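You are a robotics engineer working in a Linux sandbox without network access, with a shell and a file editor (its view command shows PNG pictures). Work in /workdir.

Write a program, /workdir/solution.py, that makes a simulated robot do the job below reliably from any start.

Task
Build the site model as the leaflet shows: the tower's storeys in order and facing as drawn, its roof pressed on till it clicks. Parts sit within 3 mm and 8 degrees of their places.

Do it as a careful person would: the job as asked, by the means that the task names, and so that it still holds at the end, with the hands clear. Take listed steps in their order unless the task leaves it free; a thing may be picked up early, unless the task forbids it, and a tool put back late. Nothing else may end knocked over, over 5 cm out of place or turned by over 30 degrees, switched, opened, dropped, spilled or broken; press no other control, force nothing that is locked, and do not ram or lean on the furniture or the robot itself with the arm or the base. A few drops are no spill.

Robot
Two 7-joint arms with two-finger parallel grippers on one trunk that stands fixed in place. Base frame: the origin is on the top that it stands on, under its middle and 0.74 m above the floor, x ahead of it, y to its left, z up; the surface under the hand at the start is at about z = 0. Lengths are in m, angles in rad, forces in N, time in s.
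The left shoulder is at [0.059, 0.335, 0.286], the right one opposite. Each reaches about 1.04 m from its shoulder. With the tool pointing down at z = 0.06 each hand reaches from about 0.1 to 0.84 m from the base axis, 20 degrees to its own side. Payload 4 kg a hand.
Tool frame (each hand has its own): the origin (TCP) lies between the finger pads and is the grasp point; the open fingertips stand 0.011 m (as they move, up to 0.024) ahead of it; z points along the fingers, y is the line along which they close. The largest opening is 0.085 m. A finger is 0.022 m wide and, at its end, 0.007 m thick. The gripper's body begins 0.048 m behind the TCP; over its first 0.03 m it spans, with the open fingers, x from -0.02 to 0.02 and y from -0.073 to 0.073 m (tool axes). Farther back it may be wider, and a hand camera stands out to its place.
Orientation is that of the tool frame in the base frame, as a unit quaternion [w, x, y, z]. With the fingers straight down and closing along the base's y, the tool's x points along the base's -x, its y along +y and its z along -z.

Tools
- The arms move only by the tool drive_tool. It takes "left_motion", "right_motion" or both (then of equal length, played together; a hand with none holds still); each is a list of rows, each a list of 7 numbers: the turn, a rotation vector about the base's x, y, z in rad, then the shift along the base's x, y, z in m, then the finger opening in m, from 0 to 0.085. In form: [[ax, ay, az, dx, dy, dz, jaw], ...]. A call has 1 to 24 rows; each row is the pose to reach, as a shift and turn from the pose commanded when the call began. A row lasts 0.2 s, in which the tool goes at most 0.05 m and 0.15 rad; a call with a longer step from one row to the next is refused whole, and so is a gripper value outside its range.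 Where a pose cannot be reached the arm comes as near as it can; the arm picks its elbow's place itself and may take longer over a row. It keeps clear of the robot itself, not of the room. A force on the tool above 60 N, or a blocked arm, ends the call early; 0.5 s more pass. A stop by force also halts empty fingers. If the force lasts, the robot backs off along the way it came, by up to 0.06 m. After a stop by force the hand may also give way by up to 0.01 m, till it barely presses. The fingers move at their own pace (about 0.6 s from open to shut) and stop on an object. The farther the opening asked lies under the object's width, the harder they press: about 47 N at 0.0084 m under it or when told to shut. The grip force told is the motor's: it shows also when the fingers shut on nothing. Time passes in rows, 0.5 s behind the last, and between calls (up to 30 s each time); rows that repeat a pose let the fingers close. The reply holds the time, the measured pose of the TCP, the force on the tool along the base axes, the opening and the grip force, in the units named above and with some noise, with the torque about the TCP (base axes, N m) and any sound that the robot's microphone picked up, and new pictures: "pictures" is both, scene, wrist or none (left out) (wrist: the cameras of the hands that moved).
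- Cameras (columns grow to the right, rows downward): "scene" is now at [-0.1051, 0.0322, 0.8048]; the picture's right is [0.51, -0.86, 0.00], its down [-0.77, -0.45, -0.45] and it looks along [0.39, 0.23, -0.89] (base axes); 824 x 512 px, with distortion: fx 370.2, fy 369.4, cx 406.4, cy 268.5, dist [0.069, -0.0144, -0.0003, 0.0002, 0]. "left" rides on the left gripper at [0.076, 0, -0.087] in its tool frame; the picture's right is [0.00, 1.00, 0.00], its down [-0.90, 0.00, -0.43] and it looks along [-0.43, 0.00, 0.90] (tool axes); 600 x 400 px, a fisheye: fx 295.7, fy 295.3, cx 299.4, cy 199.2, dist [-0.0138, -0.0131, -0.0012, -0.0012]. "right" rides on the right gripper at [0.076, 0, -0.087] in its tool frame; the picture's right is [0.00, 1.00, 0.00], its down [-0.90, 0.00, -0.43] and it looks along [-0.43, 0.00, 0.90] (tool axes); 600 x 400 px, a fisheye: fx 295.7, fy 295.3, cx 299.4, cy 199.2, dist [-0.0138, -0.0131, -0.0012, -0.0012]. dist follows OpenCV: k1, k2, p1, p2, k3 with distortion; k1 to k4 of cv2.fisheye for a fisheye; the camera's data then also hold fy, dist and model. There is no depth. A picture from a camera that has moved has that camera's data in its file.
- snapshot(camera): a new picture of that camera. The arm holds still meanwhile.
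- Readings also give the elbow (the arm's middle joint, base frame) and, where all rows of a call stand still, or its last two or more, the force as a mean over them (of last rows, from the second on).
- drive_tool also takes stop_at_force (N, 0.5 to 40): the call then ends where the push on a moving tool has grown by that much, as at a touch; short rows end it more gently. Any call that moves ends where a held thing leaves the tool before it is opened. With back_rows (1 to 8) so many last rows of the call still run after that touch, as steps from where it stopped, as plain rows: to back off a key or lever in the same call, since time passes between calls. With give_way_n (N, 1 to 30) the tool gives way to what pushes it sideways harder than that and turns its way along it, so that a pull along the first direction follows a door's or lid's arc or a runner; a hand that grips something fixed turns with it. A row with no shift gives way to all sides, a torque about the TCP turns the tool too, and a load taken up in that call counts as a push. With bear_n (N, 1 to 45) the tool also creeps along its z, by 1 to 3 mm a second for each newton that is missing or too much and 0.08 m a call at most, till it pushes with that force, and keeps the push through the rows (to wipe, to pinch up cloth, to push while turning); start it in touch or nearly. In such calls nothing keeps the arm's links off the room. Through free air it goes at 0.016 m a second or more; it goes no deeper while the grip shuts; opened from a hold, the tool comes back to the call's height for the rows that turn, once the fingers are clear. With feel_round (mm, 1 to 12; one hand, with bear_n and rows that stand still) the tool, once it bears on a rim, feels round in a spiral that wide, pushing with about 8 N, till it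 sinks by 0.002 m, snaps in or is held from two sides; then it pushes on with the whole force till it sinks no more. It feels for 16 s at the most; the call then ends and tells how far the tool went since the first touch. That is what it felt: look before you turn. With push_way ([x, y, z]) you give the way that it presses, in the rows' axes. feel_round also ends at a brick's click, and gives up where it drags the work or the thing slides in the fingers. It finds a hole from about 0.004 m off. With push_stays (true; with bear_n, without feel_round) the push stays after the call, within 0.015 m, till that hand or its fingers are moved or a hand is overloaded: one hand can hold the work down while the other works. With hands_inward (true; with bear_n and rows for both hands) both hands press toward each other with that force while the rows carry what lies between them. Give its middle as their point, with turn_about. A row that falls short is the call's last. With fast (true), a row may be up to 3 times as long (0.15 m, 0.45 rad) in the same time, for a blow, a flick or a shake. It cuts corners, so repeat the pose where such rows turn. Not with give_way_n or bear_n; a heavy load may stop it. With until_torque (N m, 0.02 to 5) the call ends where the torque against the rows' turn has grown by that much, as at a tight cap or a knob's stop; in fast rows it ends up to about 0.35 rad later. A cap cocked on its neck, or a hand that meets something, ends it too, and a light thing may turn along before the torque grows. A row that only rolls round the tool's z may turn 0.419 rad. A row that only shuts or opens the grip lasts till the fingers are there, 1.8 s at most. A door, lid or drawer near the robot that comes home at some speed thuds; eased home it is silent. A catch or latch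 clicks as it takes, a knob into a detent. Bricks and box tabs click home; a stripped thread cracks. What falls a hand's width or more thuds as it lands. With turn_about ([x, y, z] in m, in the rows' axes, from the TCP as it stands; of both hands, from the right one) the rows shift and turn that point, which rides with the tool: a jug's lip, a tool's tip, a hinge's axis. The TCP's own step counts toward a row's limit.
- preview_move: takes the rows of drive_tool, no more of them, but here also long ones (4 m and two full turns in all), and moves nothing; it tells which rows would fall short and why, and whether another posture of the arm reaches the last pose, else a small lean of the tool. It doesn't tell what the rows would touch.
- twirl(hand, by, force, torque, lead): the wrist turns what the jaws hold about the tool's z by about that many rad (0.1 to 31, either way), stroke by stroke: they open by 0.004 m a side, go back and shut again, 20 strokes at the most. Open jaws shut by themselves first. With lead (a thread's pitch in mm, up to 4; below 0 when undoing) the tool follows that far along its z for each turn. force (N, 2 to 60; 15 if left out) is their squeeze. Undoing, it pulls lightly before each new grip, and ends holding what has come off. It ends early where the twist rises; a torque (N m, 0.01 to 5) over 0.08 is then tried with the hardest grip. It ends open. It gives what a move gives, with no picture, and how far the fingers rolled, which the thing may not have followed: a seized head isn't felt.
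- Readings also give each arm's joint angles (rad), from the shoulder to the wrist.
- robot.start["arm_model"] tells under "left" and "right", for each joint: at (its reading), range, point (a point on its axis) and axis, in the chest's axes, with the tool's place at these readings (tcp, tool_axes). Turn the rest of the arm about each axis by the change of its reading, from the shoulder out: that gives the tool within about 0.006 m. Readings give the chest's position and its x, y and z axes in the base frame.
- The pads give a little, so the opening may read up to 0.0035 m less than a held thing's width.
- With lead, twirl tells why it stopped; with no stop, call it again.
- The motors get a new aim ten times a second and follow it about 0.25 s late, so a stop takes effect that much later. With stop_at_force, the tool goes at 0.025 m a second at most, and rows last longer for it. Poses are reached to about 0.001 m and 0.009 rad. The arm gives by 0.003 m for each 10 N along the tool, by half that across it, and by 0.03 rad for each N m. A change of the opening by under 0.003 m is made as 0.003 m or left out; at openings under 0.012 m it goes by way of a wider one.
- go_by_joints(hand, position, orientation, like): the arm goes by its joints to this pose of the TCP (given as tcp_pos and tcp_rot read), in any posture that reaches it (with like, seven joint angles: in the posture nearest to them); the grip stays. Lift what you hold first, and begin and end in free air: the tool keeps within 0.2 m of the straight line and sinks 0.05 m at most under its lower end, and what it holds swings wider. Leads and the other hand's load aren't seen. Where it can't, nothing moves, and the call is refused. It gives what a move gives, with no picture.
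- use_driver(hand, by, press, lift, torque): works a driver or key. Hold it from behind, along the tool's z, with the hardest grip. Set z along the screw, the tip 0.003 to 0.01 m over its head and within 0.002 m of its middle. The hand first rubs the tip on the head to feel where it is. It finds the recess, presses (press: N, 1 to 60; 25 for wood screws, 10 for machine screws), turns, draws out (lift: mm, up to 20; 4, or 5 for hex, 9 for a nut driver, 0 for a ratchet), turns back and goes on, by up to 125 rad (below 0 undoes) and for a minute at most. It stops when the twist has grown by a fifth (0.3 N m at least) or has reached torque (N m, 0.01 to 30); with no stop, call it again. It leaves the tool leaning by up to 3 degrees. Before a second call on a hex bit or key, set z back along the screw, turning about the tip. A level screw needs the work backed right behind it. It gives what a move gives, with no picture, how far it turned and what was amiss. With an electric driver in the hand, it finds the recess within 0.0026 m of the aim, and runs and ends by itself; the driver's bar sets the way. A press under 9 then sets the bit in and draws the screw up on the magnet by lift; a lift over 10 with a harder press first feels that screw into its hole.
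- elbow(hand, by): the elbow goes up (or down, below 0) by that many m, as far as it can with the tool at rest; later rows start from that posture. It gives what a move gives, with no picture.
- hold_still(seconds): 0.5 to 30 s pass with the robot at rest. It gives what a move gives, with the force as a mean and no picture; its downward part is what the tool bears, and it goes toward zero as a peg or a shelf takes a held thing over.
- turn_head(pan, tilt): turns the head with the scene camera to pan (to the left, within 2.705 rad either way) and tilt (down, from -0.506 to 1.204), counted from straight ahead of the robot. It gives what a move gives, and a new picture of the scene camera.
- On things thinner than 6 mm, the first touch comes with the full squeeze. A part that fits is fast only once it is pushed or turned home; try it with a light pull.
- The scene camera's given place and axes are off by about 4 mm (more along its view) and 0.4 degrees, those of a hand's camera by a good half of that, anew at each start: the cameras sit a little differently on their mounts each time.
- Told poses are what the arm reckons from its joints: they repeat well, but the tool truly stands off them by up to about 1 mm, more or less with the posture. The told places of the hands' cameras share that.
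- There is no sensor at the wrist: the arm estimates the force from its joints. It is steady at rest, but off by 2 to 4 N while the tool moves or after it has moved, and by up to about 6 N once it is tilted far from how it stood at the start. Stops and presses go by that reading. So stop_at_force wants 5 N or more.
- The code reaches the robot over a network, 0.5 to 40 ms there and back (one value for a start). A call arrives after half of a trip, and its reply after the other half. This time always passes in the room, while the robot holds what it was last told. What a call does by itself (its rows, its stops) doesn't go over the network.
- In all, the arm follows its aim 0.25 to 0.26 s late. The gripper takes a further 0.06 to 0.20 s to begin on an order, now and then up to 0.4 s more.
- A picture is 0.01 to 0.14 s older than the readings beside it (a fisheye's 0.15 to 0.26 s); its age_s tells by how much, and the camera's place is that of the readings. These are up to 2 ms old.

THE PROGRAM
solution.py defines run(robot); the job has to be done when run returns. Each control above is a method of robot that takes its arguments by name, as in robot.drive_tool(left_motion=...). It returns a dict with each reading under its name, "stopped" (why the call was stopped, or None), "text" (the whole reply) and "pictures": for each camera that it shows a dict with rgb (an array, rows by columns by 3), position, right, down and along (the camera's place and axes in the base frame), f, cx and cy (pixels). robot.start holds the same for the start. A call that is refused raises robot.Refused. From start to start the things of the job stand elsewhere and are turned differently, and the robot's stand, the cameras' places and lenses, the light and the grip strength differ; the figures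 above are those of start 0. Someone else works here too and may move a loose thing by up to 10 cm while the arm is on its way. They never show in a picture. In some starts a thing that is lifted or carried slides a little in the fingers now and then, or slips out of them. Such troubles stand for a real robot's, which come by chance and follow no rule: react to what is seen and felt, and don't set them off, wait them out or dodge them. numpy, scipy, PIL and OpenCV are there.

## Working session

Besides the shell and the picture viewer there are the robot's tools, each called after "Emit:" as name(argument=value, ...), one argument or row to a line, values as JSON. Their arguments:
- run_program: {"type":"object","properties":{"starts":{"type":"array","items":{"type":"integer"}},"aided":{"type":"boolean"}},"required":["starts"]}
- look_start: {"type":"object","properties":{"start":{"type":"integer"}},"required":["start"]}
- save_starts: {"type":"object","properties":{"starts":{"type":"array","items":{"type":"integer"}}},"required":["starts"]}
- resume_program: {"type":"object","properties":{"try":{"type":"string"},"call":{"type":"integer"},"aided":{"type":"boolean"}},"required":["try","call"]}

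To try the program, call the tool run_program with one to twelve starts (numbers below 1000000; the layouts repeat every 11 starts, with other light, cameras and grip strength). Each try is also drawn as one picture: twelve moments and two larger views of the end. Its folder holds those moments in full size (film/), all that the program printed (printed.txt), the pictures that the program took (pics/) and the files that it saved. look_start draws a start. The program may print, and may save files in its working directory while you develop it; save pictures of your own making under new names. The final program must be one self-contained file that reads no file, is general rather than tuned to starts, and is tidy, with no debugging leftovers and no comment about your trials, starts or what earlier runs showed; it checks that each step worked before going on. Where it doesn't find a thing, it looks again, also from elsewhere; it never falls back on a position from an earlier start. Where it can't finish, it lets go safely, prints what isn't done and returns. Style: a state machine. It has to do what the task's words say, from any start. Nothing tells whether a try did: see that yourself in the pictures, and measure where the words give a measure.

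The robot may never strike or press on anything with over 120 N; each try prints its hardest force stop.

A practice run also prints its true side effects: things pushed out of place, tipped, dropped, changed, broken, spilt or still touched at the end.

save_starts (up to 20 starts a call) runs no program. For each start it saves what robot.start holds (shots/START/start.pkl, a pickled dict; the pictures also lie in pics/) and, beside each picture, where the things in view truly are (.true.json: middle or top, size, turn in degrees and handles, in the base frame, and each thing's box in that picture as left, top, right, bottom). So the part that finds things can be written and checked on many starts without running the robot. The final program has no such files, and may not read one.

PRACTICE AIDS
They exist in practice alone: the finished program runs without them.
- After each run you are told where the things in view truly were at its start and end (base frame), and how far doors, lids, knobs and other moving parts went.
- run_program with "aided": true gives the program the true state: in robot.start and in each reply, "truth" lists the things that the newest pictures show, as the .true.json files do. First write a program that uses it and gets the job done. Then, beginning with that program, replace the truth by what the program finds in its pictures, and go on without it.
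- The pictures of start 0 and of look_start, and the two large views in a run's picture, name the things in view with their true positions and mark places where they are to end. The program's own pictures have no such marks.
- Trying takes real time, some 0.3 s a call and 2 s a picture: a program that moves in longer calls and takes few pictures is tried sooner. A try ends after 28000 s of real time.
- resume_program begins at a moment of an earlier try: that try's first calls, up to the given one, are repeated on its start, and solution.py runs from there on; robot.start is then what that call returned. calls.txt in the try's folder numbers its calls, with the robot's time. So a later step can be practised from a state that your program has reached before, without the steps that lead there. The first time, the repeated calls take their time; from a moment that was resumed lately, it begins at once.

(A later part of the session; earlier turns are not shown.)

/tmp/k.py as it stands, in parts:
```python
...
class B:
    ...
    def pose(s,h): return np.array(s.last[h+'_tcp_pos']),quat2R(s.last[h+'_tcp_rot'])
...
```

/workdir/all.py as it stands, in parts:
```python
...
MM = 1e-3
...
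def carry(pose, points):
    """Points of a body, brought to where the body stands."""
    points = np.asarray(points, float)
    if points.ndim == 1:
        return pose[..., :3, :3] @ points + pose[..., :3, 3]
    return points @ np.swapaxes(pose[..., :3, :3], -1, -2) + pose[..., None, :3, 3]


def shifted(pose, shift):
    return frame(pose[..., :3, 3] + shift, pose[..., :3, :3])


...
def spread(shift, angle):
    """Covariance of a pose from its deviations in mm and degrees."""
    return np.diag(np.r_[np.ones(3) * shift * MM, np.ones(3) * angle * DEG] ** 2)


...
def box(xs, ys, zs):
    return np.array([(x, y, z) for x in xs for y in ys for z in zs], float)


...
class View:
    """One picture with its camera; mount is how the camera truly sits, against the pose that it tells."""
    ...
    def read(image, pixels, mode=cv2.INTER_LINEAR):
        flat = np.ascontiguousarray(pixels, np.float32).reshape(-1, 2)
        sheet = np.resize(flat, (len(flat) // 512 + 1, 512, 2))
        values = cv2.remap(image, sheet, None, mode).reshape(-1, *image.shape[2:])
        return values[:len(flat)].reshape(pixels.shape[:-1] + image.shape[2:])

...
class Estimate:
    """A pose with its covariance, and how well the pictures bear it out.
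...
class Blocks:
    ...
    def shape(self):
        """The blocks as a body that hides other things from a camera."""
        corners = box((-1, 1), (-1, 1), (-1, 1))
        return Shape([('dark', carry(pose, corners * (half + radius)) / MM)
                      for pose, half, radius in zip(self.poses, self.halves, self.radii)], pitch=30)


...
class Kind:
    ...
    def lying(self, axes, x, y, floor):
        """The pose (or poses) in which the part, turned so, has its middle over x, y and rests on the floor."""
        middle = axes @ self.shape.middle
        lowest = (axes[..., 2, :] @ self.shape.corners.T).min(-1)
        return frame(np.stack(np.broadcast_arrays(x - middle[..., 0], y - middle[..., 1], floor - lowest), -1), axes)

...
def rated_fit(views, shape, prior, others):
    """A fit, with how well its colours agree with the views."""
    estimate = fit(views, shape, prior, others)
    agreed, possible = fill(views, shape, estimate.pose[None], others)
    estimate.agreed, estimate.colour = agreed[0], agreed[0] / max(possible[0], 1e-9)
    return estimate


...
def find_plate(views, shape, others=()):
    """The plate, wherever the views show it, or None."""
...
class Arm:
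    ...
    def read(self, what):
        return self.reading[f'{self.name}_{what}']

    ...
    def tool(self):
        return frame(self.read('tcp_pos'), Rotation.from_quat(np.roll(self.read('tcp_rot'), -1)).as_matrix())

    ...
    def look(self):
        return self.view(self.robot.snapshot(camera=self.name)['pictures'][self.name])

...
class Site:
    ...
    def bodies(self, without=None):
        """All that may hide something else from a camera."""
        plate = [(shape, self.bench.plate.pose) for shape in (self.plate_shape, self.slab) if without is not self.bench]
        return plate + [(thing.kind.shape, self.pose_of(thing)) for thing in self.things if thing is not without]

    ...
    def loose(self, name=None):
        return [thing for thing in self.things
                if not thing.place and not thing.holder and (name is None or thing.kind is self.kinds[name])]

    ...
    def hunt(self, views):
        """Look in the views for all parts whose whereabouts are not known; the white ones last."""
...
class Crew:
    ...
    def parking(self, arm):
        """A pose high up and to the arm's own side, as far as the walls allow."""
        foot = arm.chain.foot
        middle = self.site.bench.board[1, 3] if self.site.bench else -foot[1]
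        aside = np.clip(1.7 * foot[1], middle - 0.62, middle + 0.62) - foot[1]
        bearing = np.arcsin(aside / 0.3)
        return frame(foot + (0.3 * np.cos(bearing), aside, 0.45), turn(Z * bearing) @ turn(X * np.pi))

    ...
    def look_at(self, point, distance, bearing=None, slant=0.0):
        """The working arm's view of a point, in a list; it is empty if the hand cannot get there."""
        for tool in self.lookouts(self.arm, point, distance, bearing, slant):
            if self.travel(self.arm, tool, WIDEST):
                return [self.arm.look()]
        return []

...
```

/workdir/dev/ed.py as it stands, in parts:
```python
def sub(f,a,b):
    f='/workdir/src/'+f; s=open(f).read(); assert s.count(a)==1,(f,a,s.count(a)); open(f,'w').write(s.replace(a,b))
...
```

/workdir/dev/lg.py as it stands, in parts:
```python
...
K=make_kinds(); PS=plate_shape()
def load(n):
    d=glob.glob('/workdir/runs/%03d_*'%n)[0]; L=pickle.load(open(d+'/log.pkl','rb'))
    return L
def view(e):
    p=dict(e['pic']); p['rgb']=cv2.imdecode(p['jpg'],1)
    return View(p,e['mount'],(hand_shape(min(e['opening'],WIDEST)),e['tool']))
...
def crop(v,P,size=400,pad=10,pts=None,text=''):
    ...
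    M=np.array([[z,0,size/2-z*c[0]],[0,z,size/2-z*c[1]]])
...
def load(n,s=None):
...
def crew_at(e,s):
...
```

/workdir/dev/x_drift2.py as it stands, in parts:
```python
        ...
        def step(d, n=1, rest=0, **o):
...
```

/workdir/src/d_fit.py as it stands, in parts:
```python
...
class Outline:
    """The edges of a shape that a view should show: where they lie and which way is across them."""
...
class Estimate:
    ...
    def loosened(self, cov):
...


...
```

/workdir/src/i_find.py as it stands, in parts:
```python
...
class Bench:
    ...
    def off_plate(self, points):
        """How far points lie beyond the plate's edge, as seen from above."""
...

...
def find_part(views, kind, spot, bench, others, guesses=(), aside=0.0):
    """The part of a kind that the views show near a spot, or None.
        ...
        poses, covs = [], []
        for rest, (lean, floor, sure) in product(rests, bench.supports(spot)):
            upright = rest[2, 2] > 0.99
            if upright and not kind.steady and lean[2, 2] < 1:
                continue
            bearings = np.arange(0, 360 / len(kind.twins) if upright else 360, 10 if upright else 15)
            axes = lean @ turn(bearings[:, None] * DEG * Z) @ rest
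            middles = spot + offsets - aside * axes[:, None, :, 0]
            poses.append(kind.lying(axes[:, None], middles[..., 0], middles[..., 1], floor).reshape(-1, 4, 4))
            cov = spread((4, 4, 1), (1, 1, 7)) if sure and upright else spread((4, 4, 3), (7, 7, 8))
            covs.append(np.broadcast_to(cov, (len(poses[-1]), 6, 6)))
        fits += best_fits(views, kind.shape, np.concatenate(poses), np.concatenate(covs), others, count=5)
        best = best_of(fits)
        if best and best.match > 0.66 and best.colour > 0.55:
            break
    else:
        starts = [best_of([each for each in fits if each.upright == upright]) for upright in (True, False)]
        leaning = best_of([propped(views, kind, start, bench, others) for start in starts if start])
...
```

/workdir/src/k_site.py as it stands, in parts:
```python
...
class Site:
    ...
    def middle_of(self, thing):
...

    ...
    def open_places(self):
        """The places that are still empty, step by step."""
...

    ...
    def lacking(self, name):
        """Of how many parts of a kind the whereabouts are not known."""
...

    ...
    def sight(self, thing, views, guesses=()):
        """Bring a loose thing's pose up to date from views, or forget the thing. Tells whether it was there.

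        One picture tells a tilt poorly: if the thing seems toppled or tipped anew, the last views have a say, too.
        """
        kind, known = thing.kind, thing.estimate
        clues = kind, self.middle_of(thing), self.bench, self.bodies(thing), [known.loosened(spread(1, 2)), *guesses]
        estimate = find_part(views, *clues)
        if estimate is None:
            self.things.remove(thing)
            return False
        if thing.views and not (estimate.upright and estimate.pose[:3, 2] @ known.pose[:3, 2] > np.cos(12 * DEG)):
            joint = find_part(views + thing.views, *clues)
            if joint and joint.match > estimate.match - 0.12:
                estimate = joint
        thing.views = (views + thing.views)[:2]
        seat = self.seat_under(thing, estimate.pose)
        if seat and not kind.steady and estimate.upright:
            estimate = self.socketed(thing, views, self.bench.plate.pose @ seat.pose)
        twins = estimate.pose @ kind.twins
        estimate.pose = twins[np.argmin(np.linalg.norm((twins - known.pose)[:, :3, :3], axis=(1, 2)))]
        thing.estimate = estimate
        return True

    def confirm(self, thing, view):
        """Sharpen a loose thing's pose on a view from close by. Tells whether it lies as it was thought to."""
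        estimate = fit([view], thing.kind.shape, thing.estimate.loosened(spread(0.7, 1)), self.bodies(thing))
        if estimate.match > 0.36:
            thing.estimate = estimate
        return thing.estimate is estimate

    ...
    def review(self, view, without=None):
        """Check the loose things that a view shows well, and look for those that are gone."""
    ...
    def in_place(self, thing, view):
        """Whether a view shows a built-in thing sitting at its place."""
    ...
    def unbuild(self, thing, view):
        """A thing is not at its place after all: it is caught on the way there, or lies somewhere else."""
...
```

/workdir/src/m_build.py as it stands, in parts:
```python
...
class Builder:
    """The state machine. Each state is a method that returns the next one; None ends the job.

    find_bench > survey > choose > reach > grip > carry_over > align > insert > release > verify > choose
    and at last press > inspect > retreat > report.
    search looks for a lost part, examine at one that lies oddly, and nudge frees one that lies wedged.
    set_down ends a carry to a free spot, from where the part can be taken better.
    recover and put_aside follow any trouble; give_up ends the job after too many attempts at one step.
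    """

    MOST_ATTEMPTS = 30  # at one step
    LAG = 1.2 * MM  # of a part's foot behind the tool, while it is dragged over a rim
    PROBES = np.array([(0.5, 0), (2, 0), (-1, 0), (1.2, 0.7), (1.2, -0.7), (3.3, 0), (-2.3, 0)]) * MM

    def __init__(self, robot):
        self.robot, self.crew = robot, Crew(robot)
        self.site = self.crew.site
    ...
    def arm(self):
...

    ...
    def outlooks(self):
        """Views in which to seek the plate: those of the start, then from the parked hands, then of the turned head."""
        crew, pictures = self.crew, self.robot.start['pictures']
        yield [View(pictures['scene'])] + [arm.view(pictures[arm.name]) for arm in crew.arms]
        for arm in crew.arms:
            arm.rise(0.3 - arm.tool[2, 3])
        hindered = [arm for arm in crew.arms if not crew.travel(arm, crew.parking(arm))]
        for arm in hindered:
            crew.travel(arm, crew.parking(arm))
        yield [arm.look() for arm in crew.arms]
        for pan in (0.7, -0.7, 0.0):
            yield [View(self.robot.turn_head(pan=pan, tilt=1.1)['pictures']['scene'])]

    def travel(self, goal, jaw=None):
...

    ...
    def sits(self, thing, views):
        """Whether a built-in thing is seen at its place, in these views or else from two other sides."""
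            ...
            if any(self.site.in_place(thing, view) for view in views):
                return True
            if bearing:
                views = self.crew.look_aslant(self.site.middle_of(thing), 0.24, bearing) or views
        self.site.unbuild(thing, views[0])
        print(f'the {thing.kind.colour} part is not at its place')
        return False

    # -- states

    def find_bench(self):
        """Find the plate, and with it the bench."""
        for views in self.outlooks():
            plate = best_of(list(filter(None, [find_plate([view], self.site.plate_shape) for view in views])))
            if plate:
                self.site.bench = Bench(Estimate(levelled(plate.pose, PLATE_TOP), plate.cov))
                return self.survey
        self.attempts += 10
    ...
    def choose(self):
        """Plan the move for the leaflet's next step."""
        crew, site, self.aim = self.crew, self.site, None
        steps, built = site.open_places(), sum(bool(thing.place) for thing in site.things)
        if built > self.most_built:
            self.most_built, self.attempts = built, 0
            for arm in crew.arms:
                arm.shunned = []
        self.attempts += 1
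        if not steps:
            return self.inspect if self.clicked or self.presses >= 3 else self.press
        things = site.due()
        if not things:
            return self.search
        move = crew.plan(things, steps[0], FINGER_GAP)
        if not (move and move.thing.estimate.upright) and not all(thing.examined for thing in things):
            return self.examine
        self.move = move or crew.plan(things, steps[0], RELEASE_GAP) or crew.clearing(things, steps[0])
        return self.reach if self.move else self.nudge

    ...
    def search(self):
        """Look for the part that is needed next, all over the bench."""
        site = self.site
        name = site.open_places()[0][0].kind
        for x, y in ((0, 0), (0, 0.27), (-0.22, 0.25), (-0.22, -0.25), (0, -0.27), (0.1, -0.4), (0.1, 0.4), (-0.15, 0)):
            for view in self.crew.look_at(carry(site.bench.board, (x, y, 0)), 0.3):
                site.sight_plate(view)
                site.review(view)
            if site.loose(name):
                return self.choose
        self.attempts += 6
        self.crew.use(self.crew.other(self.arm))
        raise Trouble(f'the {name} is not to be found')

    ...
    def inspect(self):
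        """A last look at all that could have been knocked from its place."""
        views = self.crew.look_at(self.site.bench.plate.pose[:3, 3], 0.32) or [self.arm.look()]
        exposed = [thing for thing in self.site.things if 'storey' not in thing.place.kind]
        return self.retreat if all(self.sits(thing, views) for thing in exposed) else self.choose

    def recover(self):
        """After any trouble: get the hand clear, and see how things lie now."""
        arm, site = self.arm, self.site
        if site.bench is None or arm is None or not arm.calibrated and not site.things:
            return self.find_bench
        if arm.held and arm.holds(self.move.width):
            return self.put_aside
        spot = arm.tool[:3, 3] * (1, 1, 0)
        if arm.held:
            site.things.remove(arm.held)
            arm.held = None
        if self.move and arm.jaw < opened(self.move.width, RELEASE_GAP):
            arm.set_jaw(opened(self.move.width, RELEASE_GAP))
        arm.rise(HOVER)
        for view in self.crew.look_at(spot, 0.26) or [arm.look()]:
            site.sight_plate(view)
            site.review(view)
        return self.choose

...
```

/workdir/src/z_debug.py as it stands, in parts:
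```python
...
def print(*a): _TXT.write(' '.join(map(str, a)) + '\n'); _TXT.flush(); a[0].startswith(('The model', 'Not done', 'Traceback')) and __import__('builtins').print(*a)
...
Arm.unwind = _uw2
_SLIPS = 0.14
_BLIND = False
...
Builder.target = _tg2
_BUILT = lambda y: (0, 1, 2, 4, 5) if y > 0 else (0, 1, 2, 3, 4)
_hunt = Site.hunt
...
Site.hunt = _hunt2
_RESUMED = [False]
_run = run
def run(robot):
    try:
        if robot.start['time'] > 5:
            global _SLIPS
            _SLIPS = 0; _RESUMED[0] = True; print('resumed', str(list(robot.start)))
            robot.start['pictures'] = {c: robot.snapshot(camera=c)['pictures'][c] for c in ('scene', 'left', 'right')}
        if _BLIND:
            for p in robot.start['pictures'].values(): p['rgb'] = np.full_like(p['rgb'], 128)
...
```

```bash
cd /workdir && cat > /tmp/a.py <<'E'
exec(open('/workdir/dev/lg.py').read())
L=load(49,414)
e=L[81]; v=view(e); C=crew_at(L[81],414); S=C.site
_bo=best_of
def best_of(fits):
    for f in fits: print('   ',(f.pose[:3,3]*1e3).round(1),'up %.2f m%.2f s%.1f c%.2f a%.1f'%(f.pose[2,2],f.match,f.support,f.colour,f.agreed))
    print(); return _bo(fits)
S.hunt([v]); t=S.loose()[0]
P=np.array([.34,.40,.04])+box((-.04,.04),(-.04,.04),(0,))
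C2=crew_at(L[81],414); C2.site.hunt([view(L[83])]); t2=C2.site.loose()[0]
f=rated_fit([v],t.kind.shape,t2.estimate.loosened(spread(1,2)),S.bodies(t)); print((f.pose[:3,3]*1e3).round(1),f.match,f.support,f.colour)
cv2.imwrite('v/a.png',np.hstack([crop(v,P,500,pts=Outline(v,K['roof'].shape,p).points) for p in (t.estimate.pose,f.pose)])[...,::-1])
E
python3 /tmp/a.py; cat src/d_fit.py
```

```text
    [349.7 407.6   8.3] up 1.00 m0.73 s11.5 c0.96 a32.3
    [347.1 408.5   8.3] up 1.00 m0.88 s12.2 c0.97 a30.5
    [347.3 407.9   8.2] up 1.00 m0.65 s9.6 c0.82 a28.3
    [345.5 409.5   8.2] up 1.00 m0.72 s9.8 c0.79 a27.9
    [348.3 406.7   8.2] up 1.00 m0.41 s5.5 c0.80 a18.9

    [339.4 402.5   8.1] up 1.00 m0.79 s10.6 c0.83 a17.5
    [339.5 399.7   8.2] up 1.00 m0.58 s6.5 c0.74 a7.3
    [336.7 396.8   8.3] up 1.00 m0.87 s6.4 c0.43 a0.3
    [336.8 396.8   8.3] up 1.00 m0.87 s6.4 c-0.06 a-0.0
    [336.7 396.7   8.3] up 1.00 m0.90 s7.5 c0.81 a2.8

[345.8 410.6  28.6] 0.8345625698021479 32.21859426754456 0.904061280625985


# ------------------------------------------------------------------ fitting shapes to pictures

class Outline:
    """The edges of a shape that a view should show: where they lie and which way is across them."""

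    def __init__(self, view, shape, pose, others=()):
        axes = pose[:3, :3]
        eye = carry(inverse(pose), view.eye)
        ray = unit(shape.edge_at - eye)
        facing = -np.einsum('nkj,nj->nk', shape.edge_faces, ray)
        rim = (facing[:, 0] > 0) != (facing[:, 1] > 0)
        keep = rim | ((shape.edge_kind != Shape.SMOOTH) & (facing.min(1) > 0.2))
        keep[keep] = view.inside(view.project(carry(pose, shape.edge_at[keep])), 5)
        keep[keep] = ~shape.hides(eye, shape.edge_at[keep] + 0.4 * MM * shape.edge_out[keep])
        square = np.cross(shape.edge_way, ray)
        across = np.where((shape.edge_kind == Shape.SMOOTH)[:, None],
                          shape.edge_out - ray * (shape.edge_out * ray).sum(1, keepdims=True),
                          square * np.sign((square * shape.edge_out).sum(1, keepdims=True) + 1e-12))
        across = unit(across) @ axes.T
        points = carry(pose, shape.edge_at)
        pixel = np.linalg.norm(points - view.eye, axis=1) / view.lens['f']
        for side in (-2, 2):
            keep[keep] = ~view.blocked((points + side * pixel[:, None] * across)[keep], others)
        self.points, self.across, self.pixel = points[keep], across[keep], pixel[keep]
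        self.colour, self.rim, self.mark = shape.edge_colour[keep], rim[keep], shape.edge_kind[keep] == Shape.MARK
        self.weight = np.minimum(1, (shape.edge_length * np.linalg.norm(square, axis=1) / pixel)[keep] / 5)
        self.weight[~self.rim & ~self.mark] *= 0.5
        self.slope = np.c_[self.across, np.cross(self.points - pose[:3, 3], self.across)] / self.pixel[:, None]

    def measure(self, view, leeway):
        """For each edge point: how many pixels outward its edge truly is, how sure that is, which side is lighter."""
        start = view.project(self.points)
        way = view.project(self.points + self.across * self.pixel[:, None]) - start
        way[np.abs(way) > 5] = 0
        reach = np.ceil(2.2 * leeway.max()) + 3
        steps = np.arange(-reach, reach + 0.1, 0.5)
        track = start[:, None] + steps[:, None] * way[:, None]
        beside = way[:, None, ::-1] * (1, -1)
        line = sum(view.read(view.rgb, track + k * beside, cv2.INTER_CUBIC) for k in (-1.2, 0, 1.2)) / (3 * view.white)
        change = line[:, 6:-2] - line[:, 2:-6]
        rise = np.linalg.norm(change, axis=2)
        strength = np.maximum(rise / (0.25 + line[:, 4:-4].mean(2)) - 0.03, 0)
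        trust = strength / (strength + 0.12) * self._likeness(view, track, change.sum(2))
        trust *= view.inside(track[:, 4:-4], 2)
        peak = (rise >= np.roll(rise, 1, 1)) & (rise > np.roll(rise, -1, 1))
        peak[:, [0, -1]] = False
        best = np.argmax(peak * trust * np.exp(-0.5 * (steps[4:-4] / leeway[:, None]) ** 2), axis=1)
        rows, best = np.arange(len(best)), np.clip(best, 1, rise.shape[1] - 2)
        before, top, after = rise[rows, best - 1], rise[rows, best], rise[rows, best + 1]
        vertex = 0.25 * (before - after) / np.minimum(before - 2 * top + after, -1e-9)
        offset = steps[4:-4][best] + np.clip(vertex, -0.3, 0.3)
        brighter = np.tanh(4 * change[rows, best].mean(1) / (line[rows, best + 4].mean(1) + 0.1))
        return offset, (peak * trust)[rows, best], brighter

    def _likeness(self, view, track, brightening):
        """How well the colours on the two sides of each spot suit the edge that is sought."""
        like = np.ones_like(brightening)
        shade = 0.5 * ramp(view.read(view.light, track[:, :-8]), 0.3, 0.15) * (brightening > 0)
        for colour in set(self.colour):
            rows = self.colour == colour
            if colour in ('dark', 'hole'):
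                like[rows] = np.where(brightening[rows] > 0, 1, 0.3 * (colour == 'hole'))
                continue
            paint = view.read(view.paint(colour), track[rows])
            inner, outer = paint[:, :-8], paint[:, 8:]
            if colour in ('white', 'grey'):
                like[rows] = 0.1 + 0.9 * inner
            else:
                border = (self.rim | self.mark)[rows, None]
                like[rows] = 0.08 + 0.92 * np.maximum(inner, shade[rows]) * np.where(border, 1 - 0.75 * outer, outer)
        return like


class Estimate:
    """A pose with its covariance, and how well the pictures bear it out.

    support is how much edge was found where it should be, and match its share of all that should be seen.
    agreed and colour tell the same of the colours, once the estimate has been rated.
    """

    def __init__(self, pose, cov, match=0.0, support=0.0):
        self.pose, self.cov, self.match, self.support = pose, cov, match, support
        self.agreed = self.colour = 0.0

    @property
    def upright(self):
        return self.pose[2, 2] > 0.85

    def moved(self, change):
        """The same estimate, told in another frame."""
        both = np.kron(np.eye(2), change[:3, :3])
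        return Estimate(change @ self.pose, both @ self.cov @ both.T, self.match, self.support)

    def loosened(self, cov):
        return Estimate(self.pose, self.cov + cov, self.match, self.support)


def fit(views, shape, prior, others=()):
    """Refine a pose on the edges that the views show, allowing for light that bleeds over into darker areas."""
    known = np.zeros((7, 7))
    known[:6, :6], known[6, 6] = np.linalg.inv(prior.cov), 1 / 0.3 ** 2
    pose, bleed = prior.pose, 0.0
    for narrowing in (1, 0.7, 0.45, 0.3, 0.15, 0):
        found = []
        for view in views:
            edges = Outline(view, shape, pose, others)
            if edges.weight.sum() > 2:
                doubt = np.sqrt(np.einsum('ni,ij,nj->n', edges.slope, prior.cov, edges.slope))
                leeway = np.maximum(np.minimum(doubt, 12) * narrowing, 1.2)
                offset, trust, brighter = edges.measure(view, leeway)
                found.append((offset, trust, leeway, edges.weight, np.c_[edges.slope, -brighter]))
        if not found:
            return Estimate(prior.pose, prior.cov)
        offset, trust, leeway, length, slope = map(np.concatenate, zip(*found))
        step, pull = np.r_[np.zeros(6), bleed], known @ np.r_[difference(prior.pose, pose), 0]
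        for scale in (1.0, 0.7, 0.5, 0.4):
            weight = length * trust / (1 + ((offset - slope @ step) / (scale * leeway)) ** 2) / (0.6 * leeway) ** 2
            total = known + slope.T @ (slope * weight[:, None])
            step = np.linalg.solve(total, slope.T @ (weight * offset) + pull)
        pose, bleed = nudged(pose, step[:6]), step[6]
    support = (length * ramp(trust, 0.1, 0.4) * ramp(np.abs(offset - slope @ step), 1.5, 0.7)).sum()
    return Estimate(pose, np.linalg.inv(total)[:6, :6], support / length.sum(), support)


def fill(views, shape, poses, others=()):
    """For each pose, how well the colours of the shape's visible faces agree with the views, and could at best."""
    stride = slice(None, None, max(1, len(shape.skin_at) // 500))
    at, normals, colours = shape.skin_at[stride], shape.skin_normal[stride], shape.skin_colour[stride]
    agreed, best = np.zeros(len(poses)), np.zeros(len(poses))
    for view in views:
        facing = np.maximum(unit(carry(inverse(poses), view.eye) - shape.middle) @ normals.T, 0)
        for colour in set(colours):
            rows, columns = np.nonzero(facing * (colours == colour) > 0.1)
            points = carry(poses, at[colours == colour])[rows, np.cumsum(colours == colour)[columns] - 1]
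            pixels, shown = view.project(points), facing[rows, columns]
            if others:
                shown[view.blocked(points + MM * unit(view.eye - points), others)] = 0
            worth = {'white': 0.15, 'grey': 0.1, 'dark': 0.5, 'hole': 0.5, 'lime': 2}.get(colour, 1)
            agreed += np.bincount(rows, shown * view.read(view.evidence(colour), pixels), len(poses))
            best += worth * np.bincount(rows, shown * view.read(view.free(), pixels), len(poses))
    return agreed, best


def calibrate(views, estimates):
    """How the hand's camera truly sits on its mount, and the plate's pose, from several fits of the plate."""
    seen = [inverse(view.pose) @ estimate.pose for view, estimate in zip(views, estimates)]
    weights = [np.linalg.cholesky(np.linalg.inv(estimate.cov + spread(0.4, 0.1))).T for estimate in estimates]
    first = estimates[0].pose

    def misfit(x):
        mount, plate = nudged(np.eye(4), x[:6]), nudged(first, x[6:])
        errors = [w @ difference(view.told @ mount @ pose, plate) for view, pose, w in zip(views, seen, weights)]
        return np.concatenate([*errors, x[:3] / (3 * MM), x[3:6] / (0.35 * DEG), plate[:2, 2] / (0.1 * DEG),
                               [(plate[2, 3] - PLATE_TOP) / (0.6 * MM)]])

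    best = least_squares(misfit, np.zeros(12), x_scale=MM, loss='soft_l1', f_scale=2).x
    return nudged(np.eye(4), best[:6]), nudged(first, best[6:])
```

View /workdir/v/a.png

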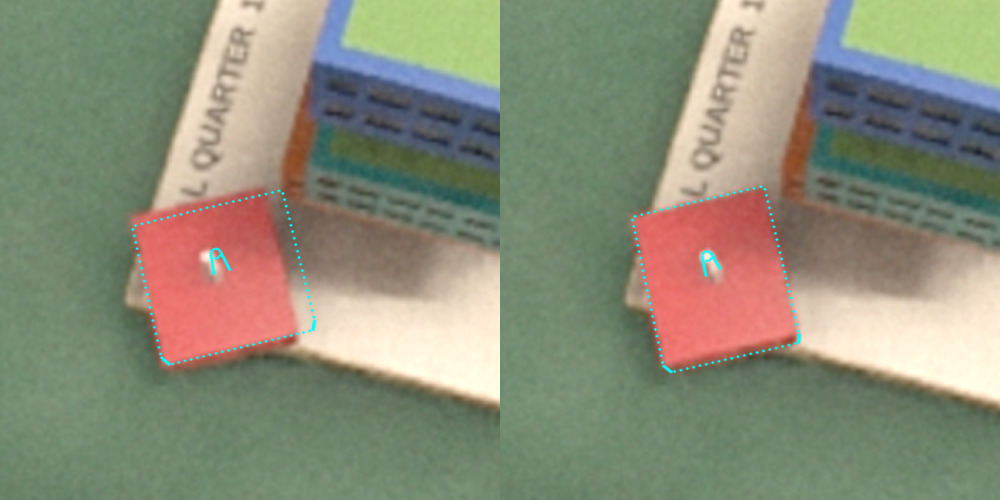

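```bash
cd /workdir && cat > /tmp/e.py <<'E'
exec(open('dev/ed.py').read())
sub('i_find.py','''            poses.append(kind.lying(axes[:, None], middles[..., 0], middles[..., 1], floor).reshape(-1, 4, 4))
''','''            possible = (bench.off_plate(middles) > 6 * MM) | (floor > bench.plate.pose[2, 3])
            poses.append(kind.lying(axes[:, None], middles[..., 0], middles[..., 1], floor)[possible])
''')
sub('k_site.py','''        estimate = find_part(views, *clues)
        if estimate is None:
            self.things.remove(thing)
''','''        estimate = find_part(views, *clues)
        if estimate is None or self.mistaken(thing, estimate):
            self.things.remove(thing)
''')
sub('k_site.py','''    def confirm(self, thing, view):''','''    def mistaken(self, thing, estimate):
        """Whether what was fitted for a thing is another one of its kind."""
        middle = carry(estimate.pose, thing.kind.shape.middle)
        return any(np.linalg.norm(self.middle_of(other) - middle) < 0.012
                   for other in self.things if other.kind is thing.kind and other is not thing)

    def confirm(self, thing, view):''')
sub('m_build.py','''        """A last look at all that could have been knocked from its place."""
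        views = self.crew.look_at(self.site.bench.plate.pose[:3, 3], 0.32) or [self.arm.look()]
        exposed = [thing for thing in self.site.things if 'storey' not in thing.place.kind]
        return self.retreat if all(self.sits(thing, views) for thing in exposed) else self.choose
''','''        """After a fall, and at the end: look at all that could have been knocked from its place."""
        site = self.site
        exposed = [thing for thing in site.things if thing.place and 'storey' not in thing.place.kind]
        views = exposed and (self.crew.look_at(site.bench.plate.pose[:3, 3], 0.32) or [self.arm.look()])
        for thing in exposed:
            self.sits(thing, views)
        return self.retreat if self.finished() else self.choose
''')
sub('m_build.py','''        if not steps:
            return self.inspect if self.clicked or self.presses >= 3 else self.press
''','''        if not steps:
            return self.inspect if self.finished() else self.press
''')
sub('m_build.py','''    # -- states
''','''    def finished(self):
        """Whether all places are filled and the roof has clicked, or has been pressed often enough in vain."""
        return not self.site.open_places() and (self.clicked or self.presses >= 3)

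    # -- states
''')
sub('m_build.py','''        spot = arm.tool[:3, 3] * (1, 1, 0)
        if arm.held:
            site.things.remove(arm.held)
            arm.held = None
''','''        spot, fallen, arm.held = arm.tool[:3, 3] * (1, 1, 0), arm.held, None
        if fallen:
            site.things.remove(fallen)
''')
sub('m_build.py','''            site.review(view)
        return self.choose

    def put_aside''','''            site.review(view)
        return self.inspect if fallen else self.choose

    def put_aside''')
E
python3 /tmp/e.py; sh dev/mk.sh; cat > /tmp/a.py <<'E'
exec(open('/workdir/dev/lg.py').read())
L=load(49,414)
for i in (81,82,83):
    e=L[i]; v=view(e); C=crew_at(L[81],414); S=C.site
    S.hunt([v])
    for t in S.loose(): print(i,(S.middle_of(t)*1e3).round(1),t.estimate.pose[2,2].round(3),t.estimate.match,t.estimate.support)
L=load(49,415)
for i in (42,43,44,45):
    C=crew_at(L[i],415); S=C.site; v=view(L[i])
    for t in [t for t in S.things if t.place]:
        ok=S.in_place(t,v); print(i,t.name,ok)
        if not ok and t.name=='tree':
            S.unbuild(t,v); print([( (S.middle_of(t)*1e3).round(), t.estimate.upright) for t in S.loose('tree')], S.lacking('tree'))
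E
python3 /tmp/a.py; grep -n "" runs/049_start415/calls.txt | awk -F'[ :]' '{print}' | sed -n '170,200p' | cut -c1-150
```

```text
2447 solution.py
81 [345.6 410.9  46.4] 1.0 0.8368115916996135 32.30687278474236
82 [345.5 410.7  45.9] 1.0 0.8468686593271556 45.217631511690485
83 [345.4 411.2  46.2] 1.0 0.9279273461174383 56.42846864328128
42 dome True
42 bridge False
42 tree False
[(array([ 276., -575.,   33.]), np.True_), (array([ 272., -306.,   41.]), np.False_)] 1
42 hall True
43 dome True
43 bridge True
43 tree False
[(array([ 276., -575.,   33.]), np.True_), (array([ 272., -306.,   41.]), np.False_)] 1
43 hall True
44 dome True
44 bridge True
44 tree False
[(array([ 276., -575.,   33.]), np.True_), (array([ 273., -306.,   42.]), np.False_)] 1
44 hall True
45 dome True
45 bridge True
45 tree False
[(array([ 276., -575.,   33.]), np.True_), (array([ 273., -306.,   42.]), np.False_)] 1
45 hall True
170:170 330.9 s drive_tool
171:171 330.9 s snapshot
172:172 338.6 s drive_tool
173:173 340.8 s drive_tool
174:174 340.8 s snapshot
175:175 343.3 s drive_tool
176:176 345.4 s drive_tool
177:177 345.4 s snapshot
178:178 359.3 s drive_tool
179:179 361.6 s drive_tool
180:180 361.6 s snapshot
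181:181 368.1 s elbow
182:182 370.3 s drive_tool
183:183 372.4 s drive_tool
184:184 372.4 s snapshot
185:185 374.9 s drive_tool
186:186 377.0 s drive_tool
187:187 377.0 s snapshot
188:188 390.6 s drive_tool
189:189 392.8 s drive_tool
190:190 392.8 s snapshot
191:191 399.5 s elbow
192:192 401.6 s drive_tool
193:193 403.8 s drive_tool
194:194 403.8 s snapshot
195:195 406.3 s drive_tool
196:196 408.6 s drive_tool
197:197 408.6 s snapshot
198:198 425.8 s drive_tool
199:199 428.1 s drive_tool
200:200 428.1 s snapshot
```

```bash
cd /workdir && cat > /tmp/e.py <<'E'
exec(open('dev/ed.py').read())
sub('m_build.py','''    recover and put_aside follow any trouble; give_up ends the job after too many attempts at one step.
''','''    recover and put_aside follow any trouble, and inspect any fall.
    give_up ends the job after too many attempts at one step.
''')
sub('z_debug.py','''_BUILT = lambda y: (0, 1, 2, 4, 5) if y > 0 else (0, 1, 2, 3, 4)''','''_BUILT = lambda y: tuple(range(11)) if y > 0 else (0, 1, 2, 3)
_sv = Builder.survey
def _sv2(self):
    r = _sv(self)
    return self.inspect if _RESUMED[0] else r
_sv2.__name__ = 'survey'; Builder.survey = _sv2''')
E
python3 /tmp/e.py; sh dev/mk.sh; grep -E " (27[0-9]|28[0-9])\.[0-9] s" runs/049_start415/calls.txt; grep -E " (52[0-9]|53[0-9])\.[0-9] s" runs/049_start414/calls.txt
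```

```text
2453 solution.py
152 270.4 s drive_tool
153 271.9 s drive_tool
154 276.2 s drive_tool
155 277.6 s drive_tool
156 278.7 s drive_tool
157 280.4 s drive_tool
158 282.8 s drive_tool
159 282.8 s snapshot
304 520.0 s drive_tool
305 521.3 s elbow
306 526.0 s drive_tool
307 527.3 s drive_tool
308 528.6 s drive_tool
309 530.3 s drive_tool
310 532.4 s drive_tool
311 532.4 s snapshot
312 534.5 s elbow
313 536.7 s drive_tool
314 536.7 s snapshot
315 539.8 s drive_tool
```

Emit:
resume_program(
  try="049_start415",
  call=158,
)

```text
start 415: the program ran to its end; ended at 1016 s after 372 calls; force stops 0; side effects: none; picture: runs/050_start415/film.png
truly, at the start (base frame, m): orange storey block middle [0.43, -0.103, 0.019], turned -92.0 degrees; white storey block middle [0.044, -0.187, 0.011], turned 14.0 degrees; teal storey block middle [0.238, -0.057, 0.019], turned -88.0 degrees; white storey block middle [0.466, -0.175, 0.016], turned -13.0 degrees; blue storey block middle [0.323, -0.049, 0.019], turned 71.0 degrees; market hall middle [0.478, -0.372, 0.019], turned 88.0 degrees; planetarium dome middle [0.354, -0.622, 0.029], turned -109.0 degrees; foot bridge middle [0.414, -0.46, 0.017], turned -156.0 degrees; model tree middle [0.14, -0.312, 0.024], turned -12.0 degrees; model tree middle [0.201, -0.493, 0.032], turned 177.0 degrees; model tree middle [0.277, -0.575, 0.032], turned 73.0 degrees; tower roof middle [0.406, 0.01, 0.025], turned 107.0 degrees; site model leaflet middle [0.618, -0.557, 0.133], turned -89.0 degrees; control board leaflet middle [0.622, -0.075, 0.133], turned -90.0 degrees; site plate middle [0.286, -0.3, 0.077], turned -90.0 degrees; model kit board middle [0.323, -0.3, 0.009], turned -90.0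 degrees
truly, at the end (base frame, m): orange storey block middle [0.308, -0.244, 0.04], turned -90.0 degrees; white storey block middle [0.308, -0.254, 0.106], turned -91.0 degrees; teal storey block middle [0.308, -0.233, 0.084], turned 90.0 degrees; white storey block middle [0.308, -0.255, 0.062], turned -90.0 degrees; blue storey block middle [0.308, -0.232, 0.128], turned 90.0 degrees; market hall middle [0.332, -0.366, 0.048], turned 90.0 degrees; planetarium dome middle [0.242, -0.385, 0.05], turned 30.0 degrees; foot bridge middle [0.241, -0.304, 0.048], turned 90.0 degrees; model tree middle [0.231, -0.2, 0.053], turned -135.0 degrees; model tree middle [0.28, -0.34, 0.053], turned 29.0 degrees; model tree middle [0.23, -0.243, 0.053], turned -40.0 degrees; tower roof middle [0.308, -0.243, 0.157], turned 90.0 degrees
The model is built.
```

Emit:
resume_program(
  try="049_start414",
  call=310,
)

```text
start 414: the program ran to its end; ended at 621 s after 180 calls; force stops 0; side effects: none; picture: runs/051_start414/film.png
truly, at the start (base frame, m): orange storey block middle [0.441, 0.32, 0.019], turned 178.0 degrees; white storey block middle [0.19, 0.561, 0.018], turned -122.0 degrees; teal storey block middle [0.216, 0.454, 0.019], turned 2.0 degrees; white storey block middle [0.299, 0.481, 0.019], turned -90.0 degrees; blue storey block middle [0.436, 0.569, 0.019], turned 111.0 degrees; market hall middle [0.455, 0.15, 0.025], turned -116.0 degrees; planetarium dome middle [0.426, 0.054, 0.029], turned -146.0 degrees; foot bridge middle [0.423, 0.239, 0.017], turned -111.0 degrees; model tree middle [0.124, 0.269, 0.024], turned -84.0 degrees; model tree middle [0.122, 0.155, 0.024], turned -6.0 degrees; model tree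 middle [0.038, 0.204, 0.024], turned -57.0 degrees; tower roof middle [0.363, 0.625, 0.025], turned 25.0 degrees; control board leaflet middle [0.622, 0.525, 0.133], turned -90.0 degrees; site model leaflet middle [0.617, 0.083, 0.133], turned -89.0 degrees; site plate middle [0.286, 0.3, 0.077], turned -90.0 degrees; model kit board middle [0.323, 0.3, 0.009], turned -90.0 degrees
truly, at the end (base frame, m): orange storey block middle [0.308, 0.357, 0.04], turned -90.0 degrees; white storey block middle [0.308, 0.346, 0.106], turned -90.0 degrees; teal storey block middle [0.308, 0.368, 0.084], turned 90.0 degrees; white storey block middle [0.308, 0.346, 0.062], turned -90.0 degrees; blue storey block middle [0.308, 0.368, 0.128], turned 90.0 degrees; market hall middle [0.332, 0.234, 0.048], turned -90.0 degrees; planetarium dome middle [0.243, 0.216, 0.05], turned 90.0 degrees; foot bridge middle [0.241, 0.296, 0.048], turned -90.0 degrees; model tree middle [0.23, 0.358, 0.053], turned -128.0 degrees; model tree middle [0.229, 0.4, 0.053], turned 113.0 degrees; model tree middle [0.281, 0.261, 0.053], turned -23.0 degrees; tower roof middle [0.345, 0.411, 0.046], turned -62.0 degrees; site plate middle [0.286, 0.3, 0.077], turned -90.0 degrees; model kit board middle [0.323, 0.3, 0.009], turned -90.0 degrees
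n.py", line 2006, in find_bench
    for views in self.outlooks():
                 ~~~~~~~~~~~~~^^
  File "solution.py", line 1953, in outlooks
    yield [View(self.robot.turn_head(pan=pan, tilt=1.1)['pictures']['scene'])]
                ~~~~~~~~~~~~~~~~~~~~^^^^^^^^^^^^^^^^^^^
    return self._answer()
           ~~~~~~~~~~~~^^
Refused: no such method

Traceback (most recent call last):
  File "solution.py", line 2327, in g
    try: r = f(self)
             ~^^^^^^
  File "solution.py", line 2006, in find_bench
    for views in self.outlooks():
                 ~~~~~~~~~~~~~^^
  File "solution.py", line 1953, in outlooks
    yield [View(self.robot.turn_head(pan=pan, tilt=1.1)['pictures']['scene'])]
                ~~~~~~~~~~~~~~~~~~~~^^^^^^^^^^^^^^^^^^^
Refused: no such method

Traceback (most recent call last):
  File "solution.py", line 2327, in g
    try: r = f(self)
             ~^^^^^^
  File "solution.py", line 2006, in find_bench
    for views in self.outlooks():
                 ~~~~~~~~~~~~~^^
  File "solution.py", line 1953, in outlooks
    yield [View(self.robot.turn_head(pan=pan, tilt=1.1)['pictures']['scene'])]
                ~~~~~~~~~~~~~~~~~~~~^^^^^^^^^^^^^^^^^^^
Refused: no such method

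Traceback (most recent call last):
  File "solution.py", line 2327, in g
    try: r = f(self)
             ~^^^^^^
  File "solution.py", line 2006, in find_bench
    for views in self.outlooks():
                 ~~~~~~~~~~~~~^^
  File "solution.py", line 1953, in outlooks
    yield [View(self.robot.turn_head(pan=pan, tilt=1.1)['pictures']['scene'])]
                ~~~~~~~~~~~~~~~~~~~~^^^^^^^^^^^^^^^^^^^
Refused: no such method

Not done: hall, dome, bridge, tree, tree, tree, orange storey, white storey, teal storey, white storey, blue storey, roof
```

```bash
cd /workdir; head -12 runs/051_start414/debug.txt | cut -c1-400; grep -l turn_head runs/*/calls.txt | head; grep -c "" runs/051_start414/calls.txt; head -20 runs/051_start414/calls.txt; python3 - <<'E'
import pickle,glob
for s in range(12):
    st=pickle.load(open(f'/workdir/shots/{s}/start.pkl','rb'))
    print(s,[ (k,st[k]) for k in st if 'head' in k], st['pictures']['scene']['position'])
E
```

```text
resumed ['stopped', 'text', 'time', 'left_tcp_pos', 'left_tcp_rot', 'left_contact_force', 'left_mean force', 'left_torque', 'left_opening', 'left_grip_force', 'left_joint angles', 'left_elbow', 'right_tcp_pos', 'right_tcp_rot', 'right_contact_force', 'right_mean force', 'right_torque', 'right_opening', 'right_grip_force', 'right_joint angles', 'right_elbow', "left joints allow a turn about the too
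    elbow [-1.4  0.2 -0.6] -> [-1.4  0.2 -0.6] tool [ 0.1  0.  -0.2 -0.2  0.1 -0.2] F [-0.1, -0.5, 0.0] 
Traceback (most recent call last):
  File "solution.py", line 2327, in g
    try: r = f(self)
             ~^^^^^^
  File "solution.py", line 2006, in find_bench
    for views in self.outlooks():
                 ~~~~~~~~~~~~~^^
  File "solution.py", line 1953, in outlooks
    yield [View(self.robot.turn_head(pan=pan, tilt=1.1)['pictures']['scene'])]
                ~~~~~~~~~~~~~~~~~~~~^^^^^^^^^^^^^^^^^^^
455
1 4.3 s drive_tool
2 5.2 s elbow
3 8.7 s drive_tool
4 9.9 s elbow
5 13.4 s drive_tool
6 16.9 s drive_tool
7 20.2 s drive_tool
8 20.2 s snapshot
9 24.1 s drive_tool
10 24.1 s snapshot
11 26.6 s drive_tool
12 28.7 s drive_tool
13 28.7 s snapshot
14 32.4 s drive_tool
15 32.4 s snapshot
16 34.8 s drive_tool
17 34.8 s snapshot
18 37.4 s drive_tool
19 37.4 s snapshot
20 38.8 s elbow
0 [('head pan, tilt', [0.531, 1.1])] [-0.1051  0.0322  0.8048]
1 [] [-0.2283 -0.1838  0.9144]
2 [] [-0.016  -0.5136  1.1032]
3 [] [-0.3935 -0.9719  0.5167]
4 [] [ 0.0663 -0.1478  1.1066]
5 [] [-0.2371  0.2531  1.4087]
6 [] [-0.0484  0.8123  0.9671]
7 [] [-0.2711  0.3431  1.4113]
8 [] [-0.1561 -0.4898  1.4111]
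9 [] [-0.1363 -0.9517  0.8241]
10 [] [-0.1756 -0.6951  1.355 ]
11 [('head pan, tilt', [0.559, 1.033])] [-0.1022  0.0361  0.8092]
```

View /workdir/runs/051_start414/film.png

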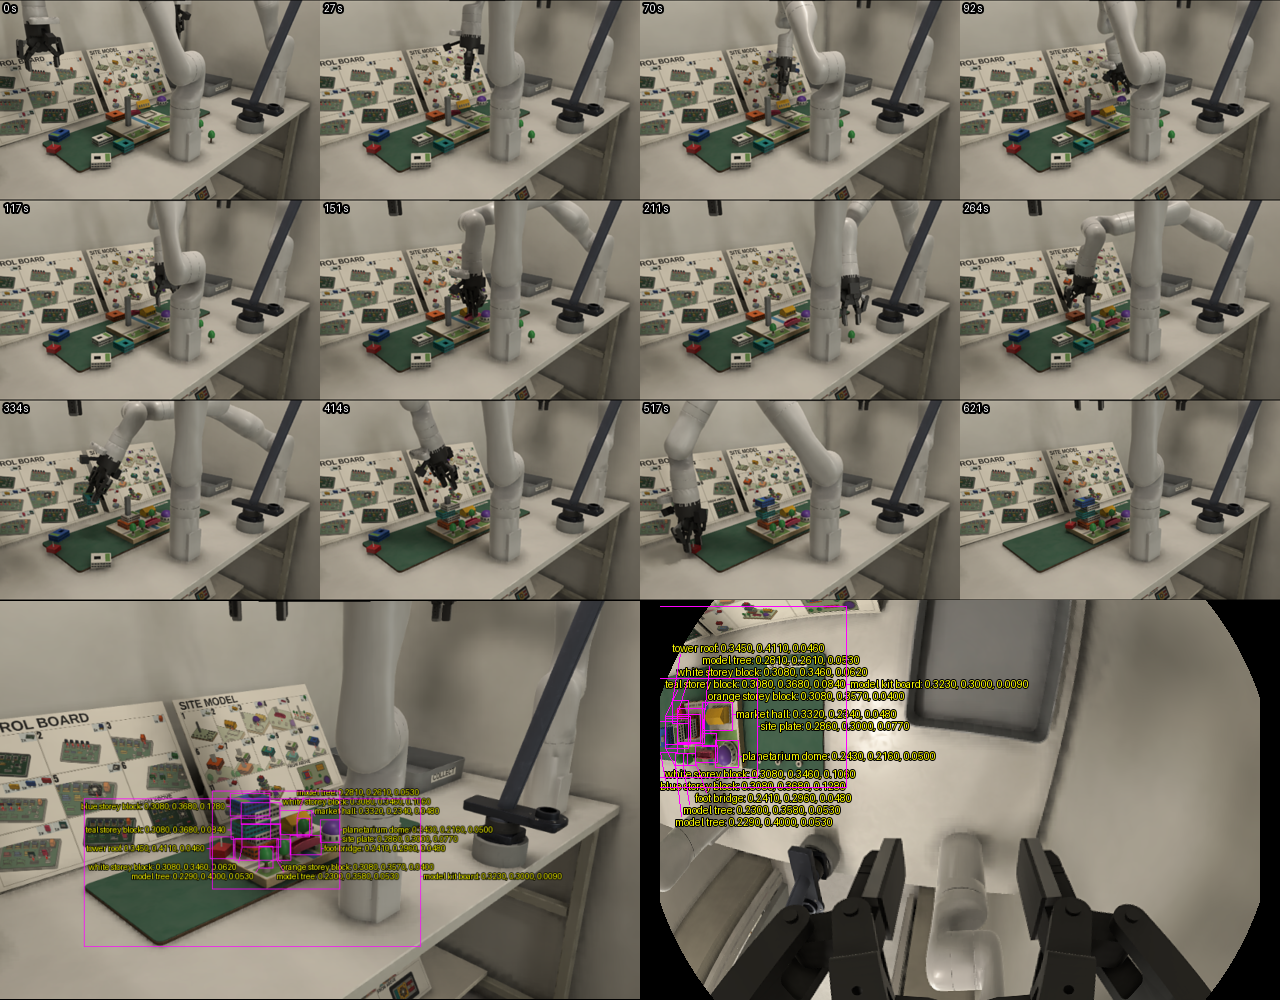

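```bash
cd /workdir && cat > /tmp/e.py <<'E'
exec(open('dev/ed.py').read())
sub('m_build.py','''then from the parked hands, then of the turned head."""''','''then from the parked hands, then from lower down."""''')
sub('m_build.py','''        for pan in (0.7, -0.7, 0.0):
            yield [View(self.robot.turn_head(pan=pan, tilt=1.1)['pictures']['scene'])]
''','''        for arm in crew.arms:
            inward = -np.sign(arm.chain.foot[1]) * Y
            for shift in (-0.15 * Z, 0.04 * X + 0.14 * inward - 0.1 * Z, 0 * Z):
                if crew.travel(arm, shifted(crew.parking(arm), shift)):
                    yield [arm.look()]
''')
sub('z_debug.py','''_RESUMED = [False]
''','''_RESUMED = [False]
_ol = Builder.outlooks
def _ol2(self):
    for k, views in enumerate(_ol(self)):
        print('outlook', k, [(find_plate([v], self.site.plate_shape) or Estimate(0, 0)).match for v in views])
        if k >= _SKIP: yield views
Builder.outlooks = _ol2
_SKIP = 2
''')
sub('z_debug.py','_SLIPS = 0.14','_SLIPS = 0.0')
E
python3 /tmp/e.py; sh dev/mk.sh; grep -n "turn_head" src/*; python3 dev/lint.py; cat src/h_plan.py | sed -n 1,140p
```

```text
2463 solution.py
never read: ['_']
no docstring: ['bridge_shape', 'plate_shape', 'storey', 'passable']


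# ------------------------------------------------------------------ choosing a grip

STEEPEST = 62 * DEG  # the most that a hand leans
FINGER_GAP, RELEASE_GAP = 6.5 * MM, 3.5 * MM  # between each finger and the part, to take it and to let it go
SQUEEZE = 7 * MM  # how far under a part's width the fingers are told to close
HOVER = 0.05  # the height from which a part is approached
STRADDLE = 0.013  # the opening with which the fingertips pass the roof's mast
SHUT, STROKE = 0.004, 0.05  # the opening with which a wedged part is pushed, and how far


def opened(width, gap):
    return min(WIDEST, width + 2 * gap)


def pointing_down(yaws, pitches, rolls=(0,)):
    """Tool axes for all pairings of these angles (degrees) off straight down, and the three angles of each (rad)."""
    yaw, pitch, roll = box(yaws, pitches, rolls).T * DEG
    return turn(yaw[:, None] * Z) @ turn(pitch[:, None] * Y) @ turn((roll + np.pi)[:, None] * X), yaw, pitch, roll


def holding_costs(room, poses, grips, widths, gap, rise=HOVER):
    """What it costs to hold a part at each pose by each grip, to open the fingers there by the gap and to rise."""
    tools = poses[:, None] @ grips
    costs = np.full(tools.shape[:2], np.inf)
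    usable = (-tools[..., 2, 2] > np.cos(STEEPEST)) & (np.abs(tools[..., 2, 1]) < 0.55)
    for width in np.unique(widths):
        chosen = usable & (widths == width)
        if not chosen.any():
            continue
        low, shut = tools[chosen], hand_blocks(width)
        hand = shut[:1] + shut[2:3] + hand_blocks(opened(width, gap))
        slack, room_left = room.check(low, hand, 1.5 * MM)[1:]
        for height in np.linspace(rise, 0, int(rise / 0.055) + 2)[:-1]:
            live = room_left > 1.5 * MM
            if live.any():
                above = room.check(shifted(low[live], Z * height), hand, 1.5 * MM)
                slack[live], room_left[live] = np.minimum((slack[live], room_left[live]), above[1:])
        cost = (np.arccos(np.clip(-low[:, 2, 2], -1, 1)) ** 2 + 1.5 * ramp(slack, 0.2, 0) + room.wariness(low)
                + 3 * ramp(room_left, 4 * MM, 1.5 * MM) + 1.2 * ramp(room_left, 15 * MM, 3 * MM))
        costs[chosen] = np.where(room_left > 1.5 * MM, cost, np.inf)
    return costs


def grip_costs(room, kind, pose, gap, rise=HOVER, here=None):
    """For each grip: its cost at the best of the pose's twins, and which twin that is."""
    twins = pose @ kind.twins
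    costs = holding_costs(room, twins, *kind.grips[:2], gap, rise)
    usable = np.isfinite(costs)
    if here is not None and usable.any():
        costs[usable] += 0.15 * np.abs(room.chain.solve((twins[:, None] @ kind.grips[0])[usable])[0] - here).max(1)
    return costs.min(0), kind.twins[costs.argmin(0)]


def stage_costs(room, kind, stages, other_end, gap):
    """For each stage and grip: the cost of holding the part there, added to the grip's cost at its other end."""
    costs = np.full((len(stages), len(other_end)), np.inf)
    ways = np.c_[kind.grips[0][:, :3, 1:3].reshape(-1, 6).round(2), kind.grips[1]]
    bins = np.unique(ways, axis=0, return_inverse=True)[1].ravel()
    order = np.lexsort((other_end, bins))
    rank = np.arange(len(order)) - np.searchsorted(bins[order], bins[order])
    rows = order[(rank < 6) & np.isfinite(other_end[order])]
    if len(rows):
        costs[:, rows] = holding_costs(room, stages, kind.grips[0][rows], kind.grips[1][rows], gap) + other_end[rows]
    return costs


def view_costs(kind):
    """How badly each grip lets the hand's camera see the part's foot."""
    grips = kind.grips[0]
    slant = np.arccos(unit(carry(grips, CAMERA) - kind.shape.middle)[:, 2])
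    if kind.least_view:
        return np.where(slant > kind.least_view, ramp(slant, kind.least_view + 0.2, kind.least_view), np.inf)
    return 1.5 * ramp(slant, 60 * DEG, 90 * DEG)
```

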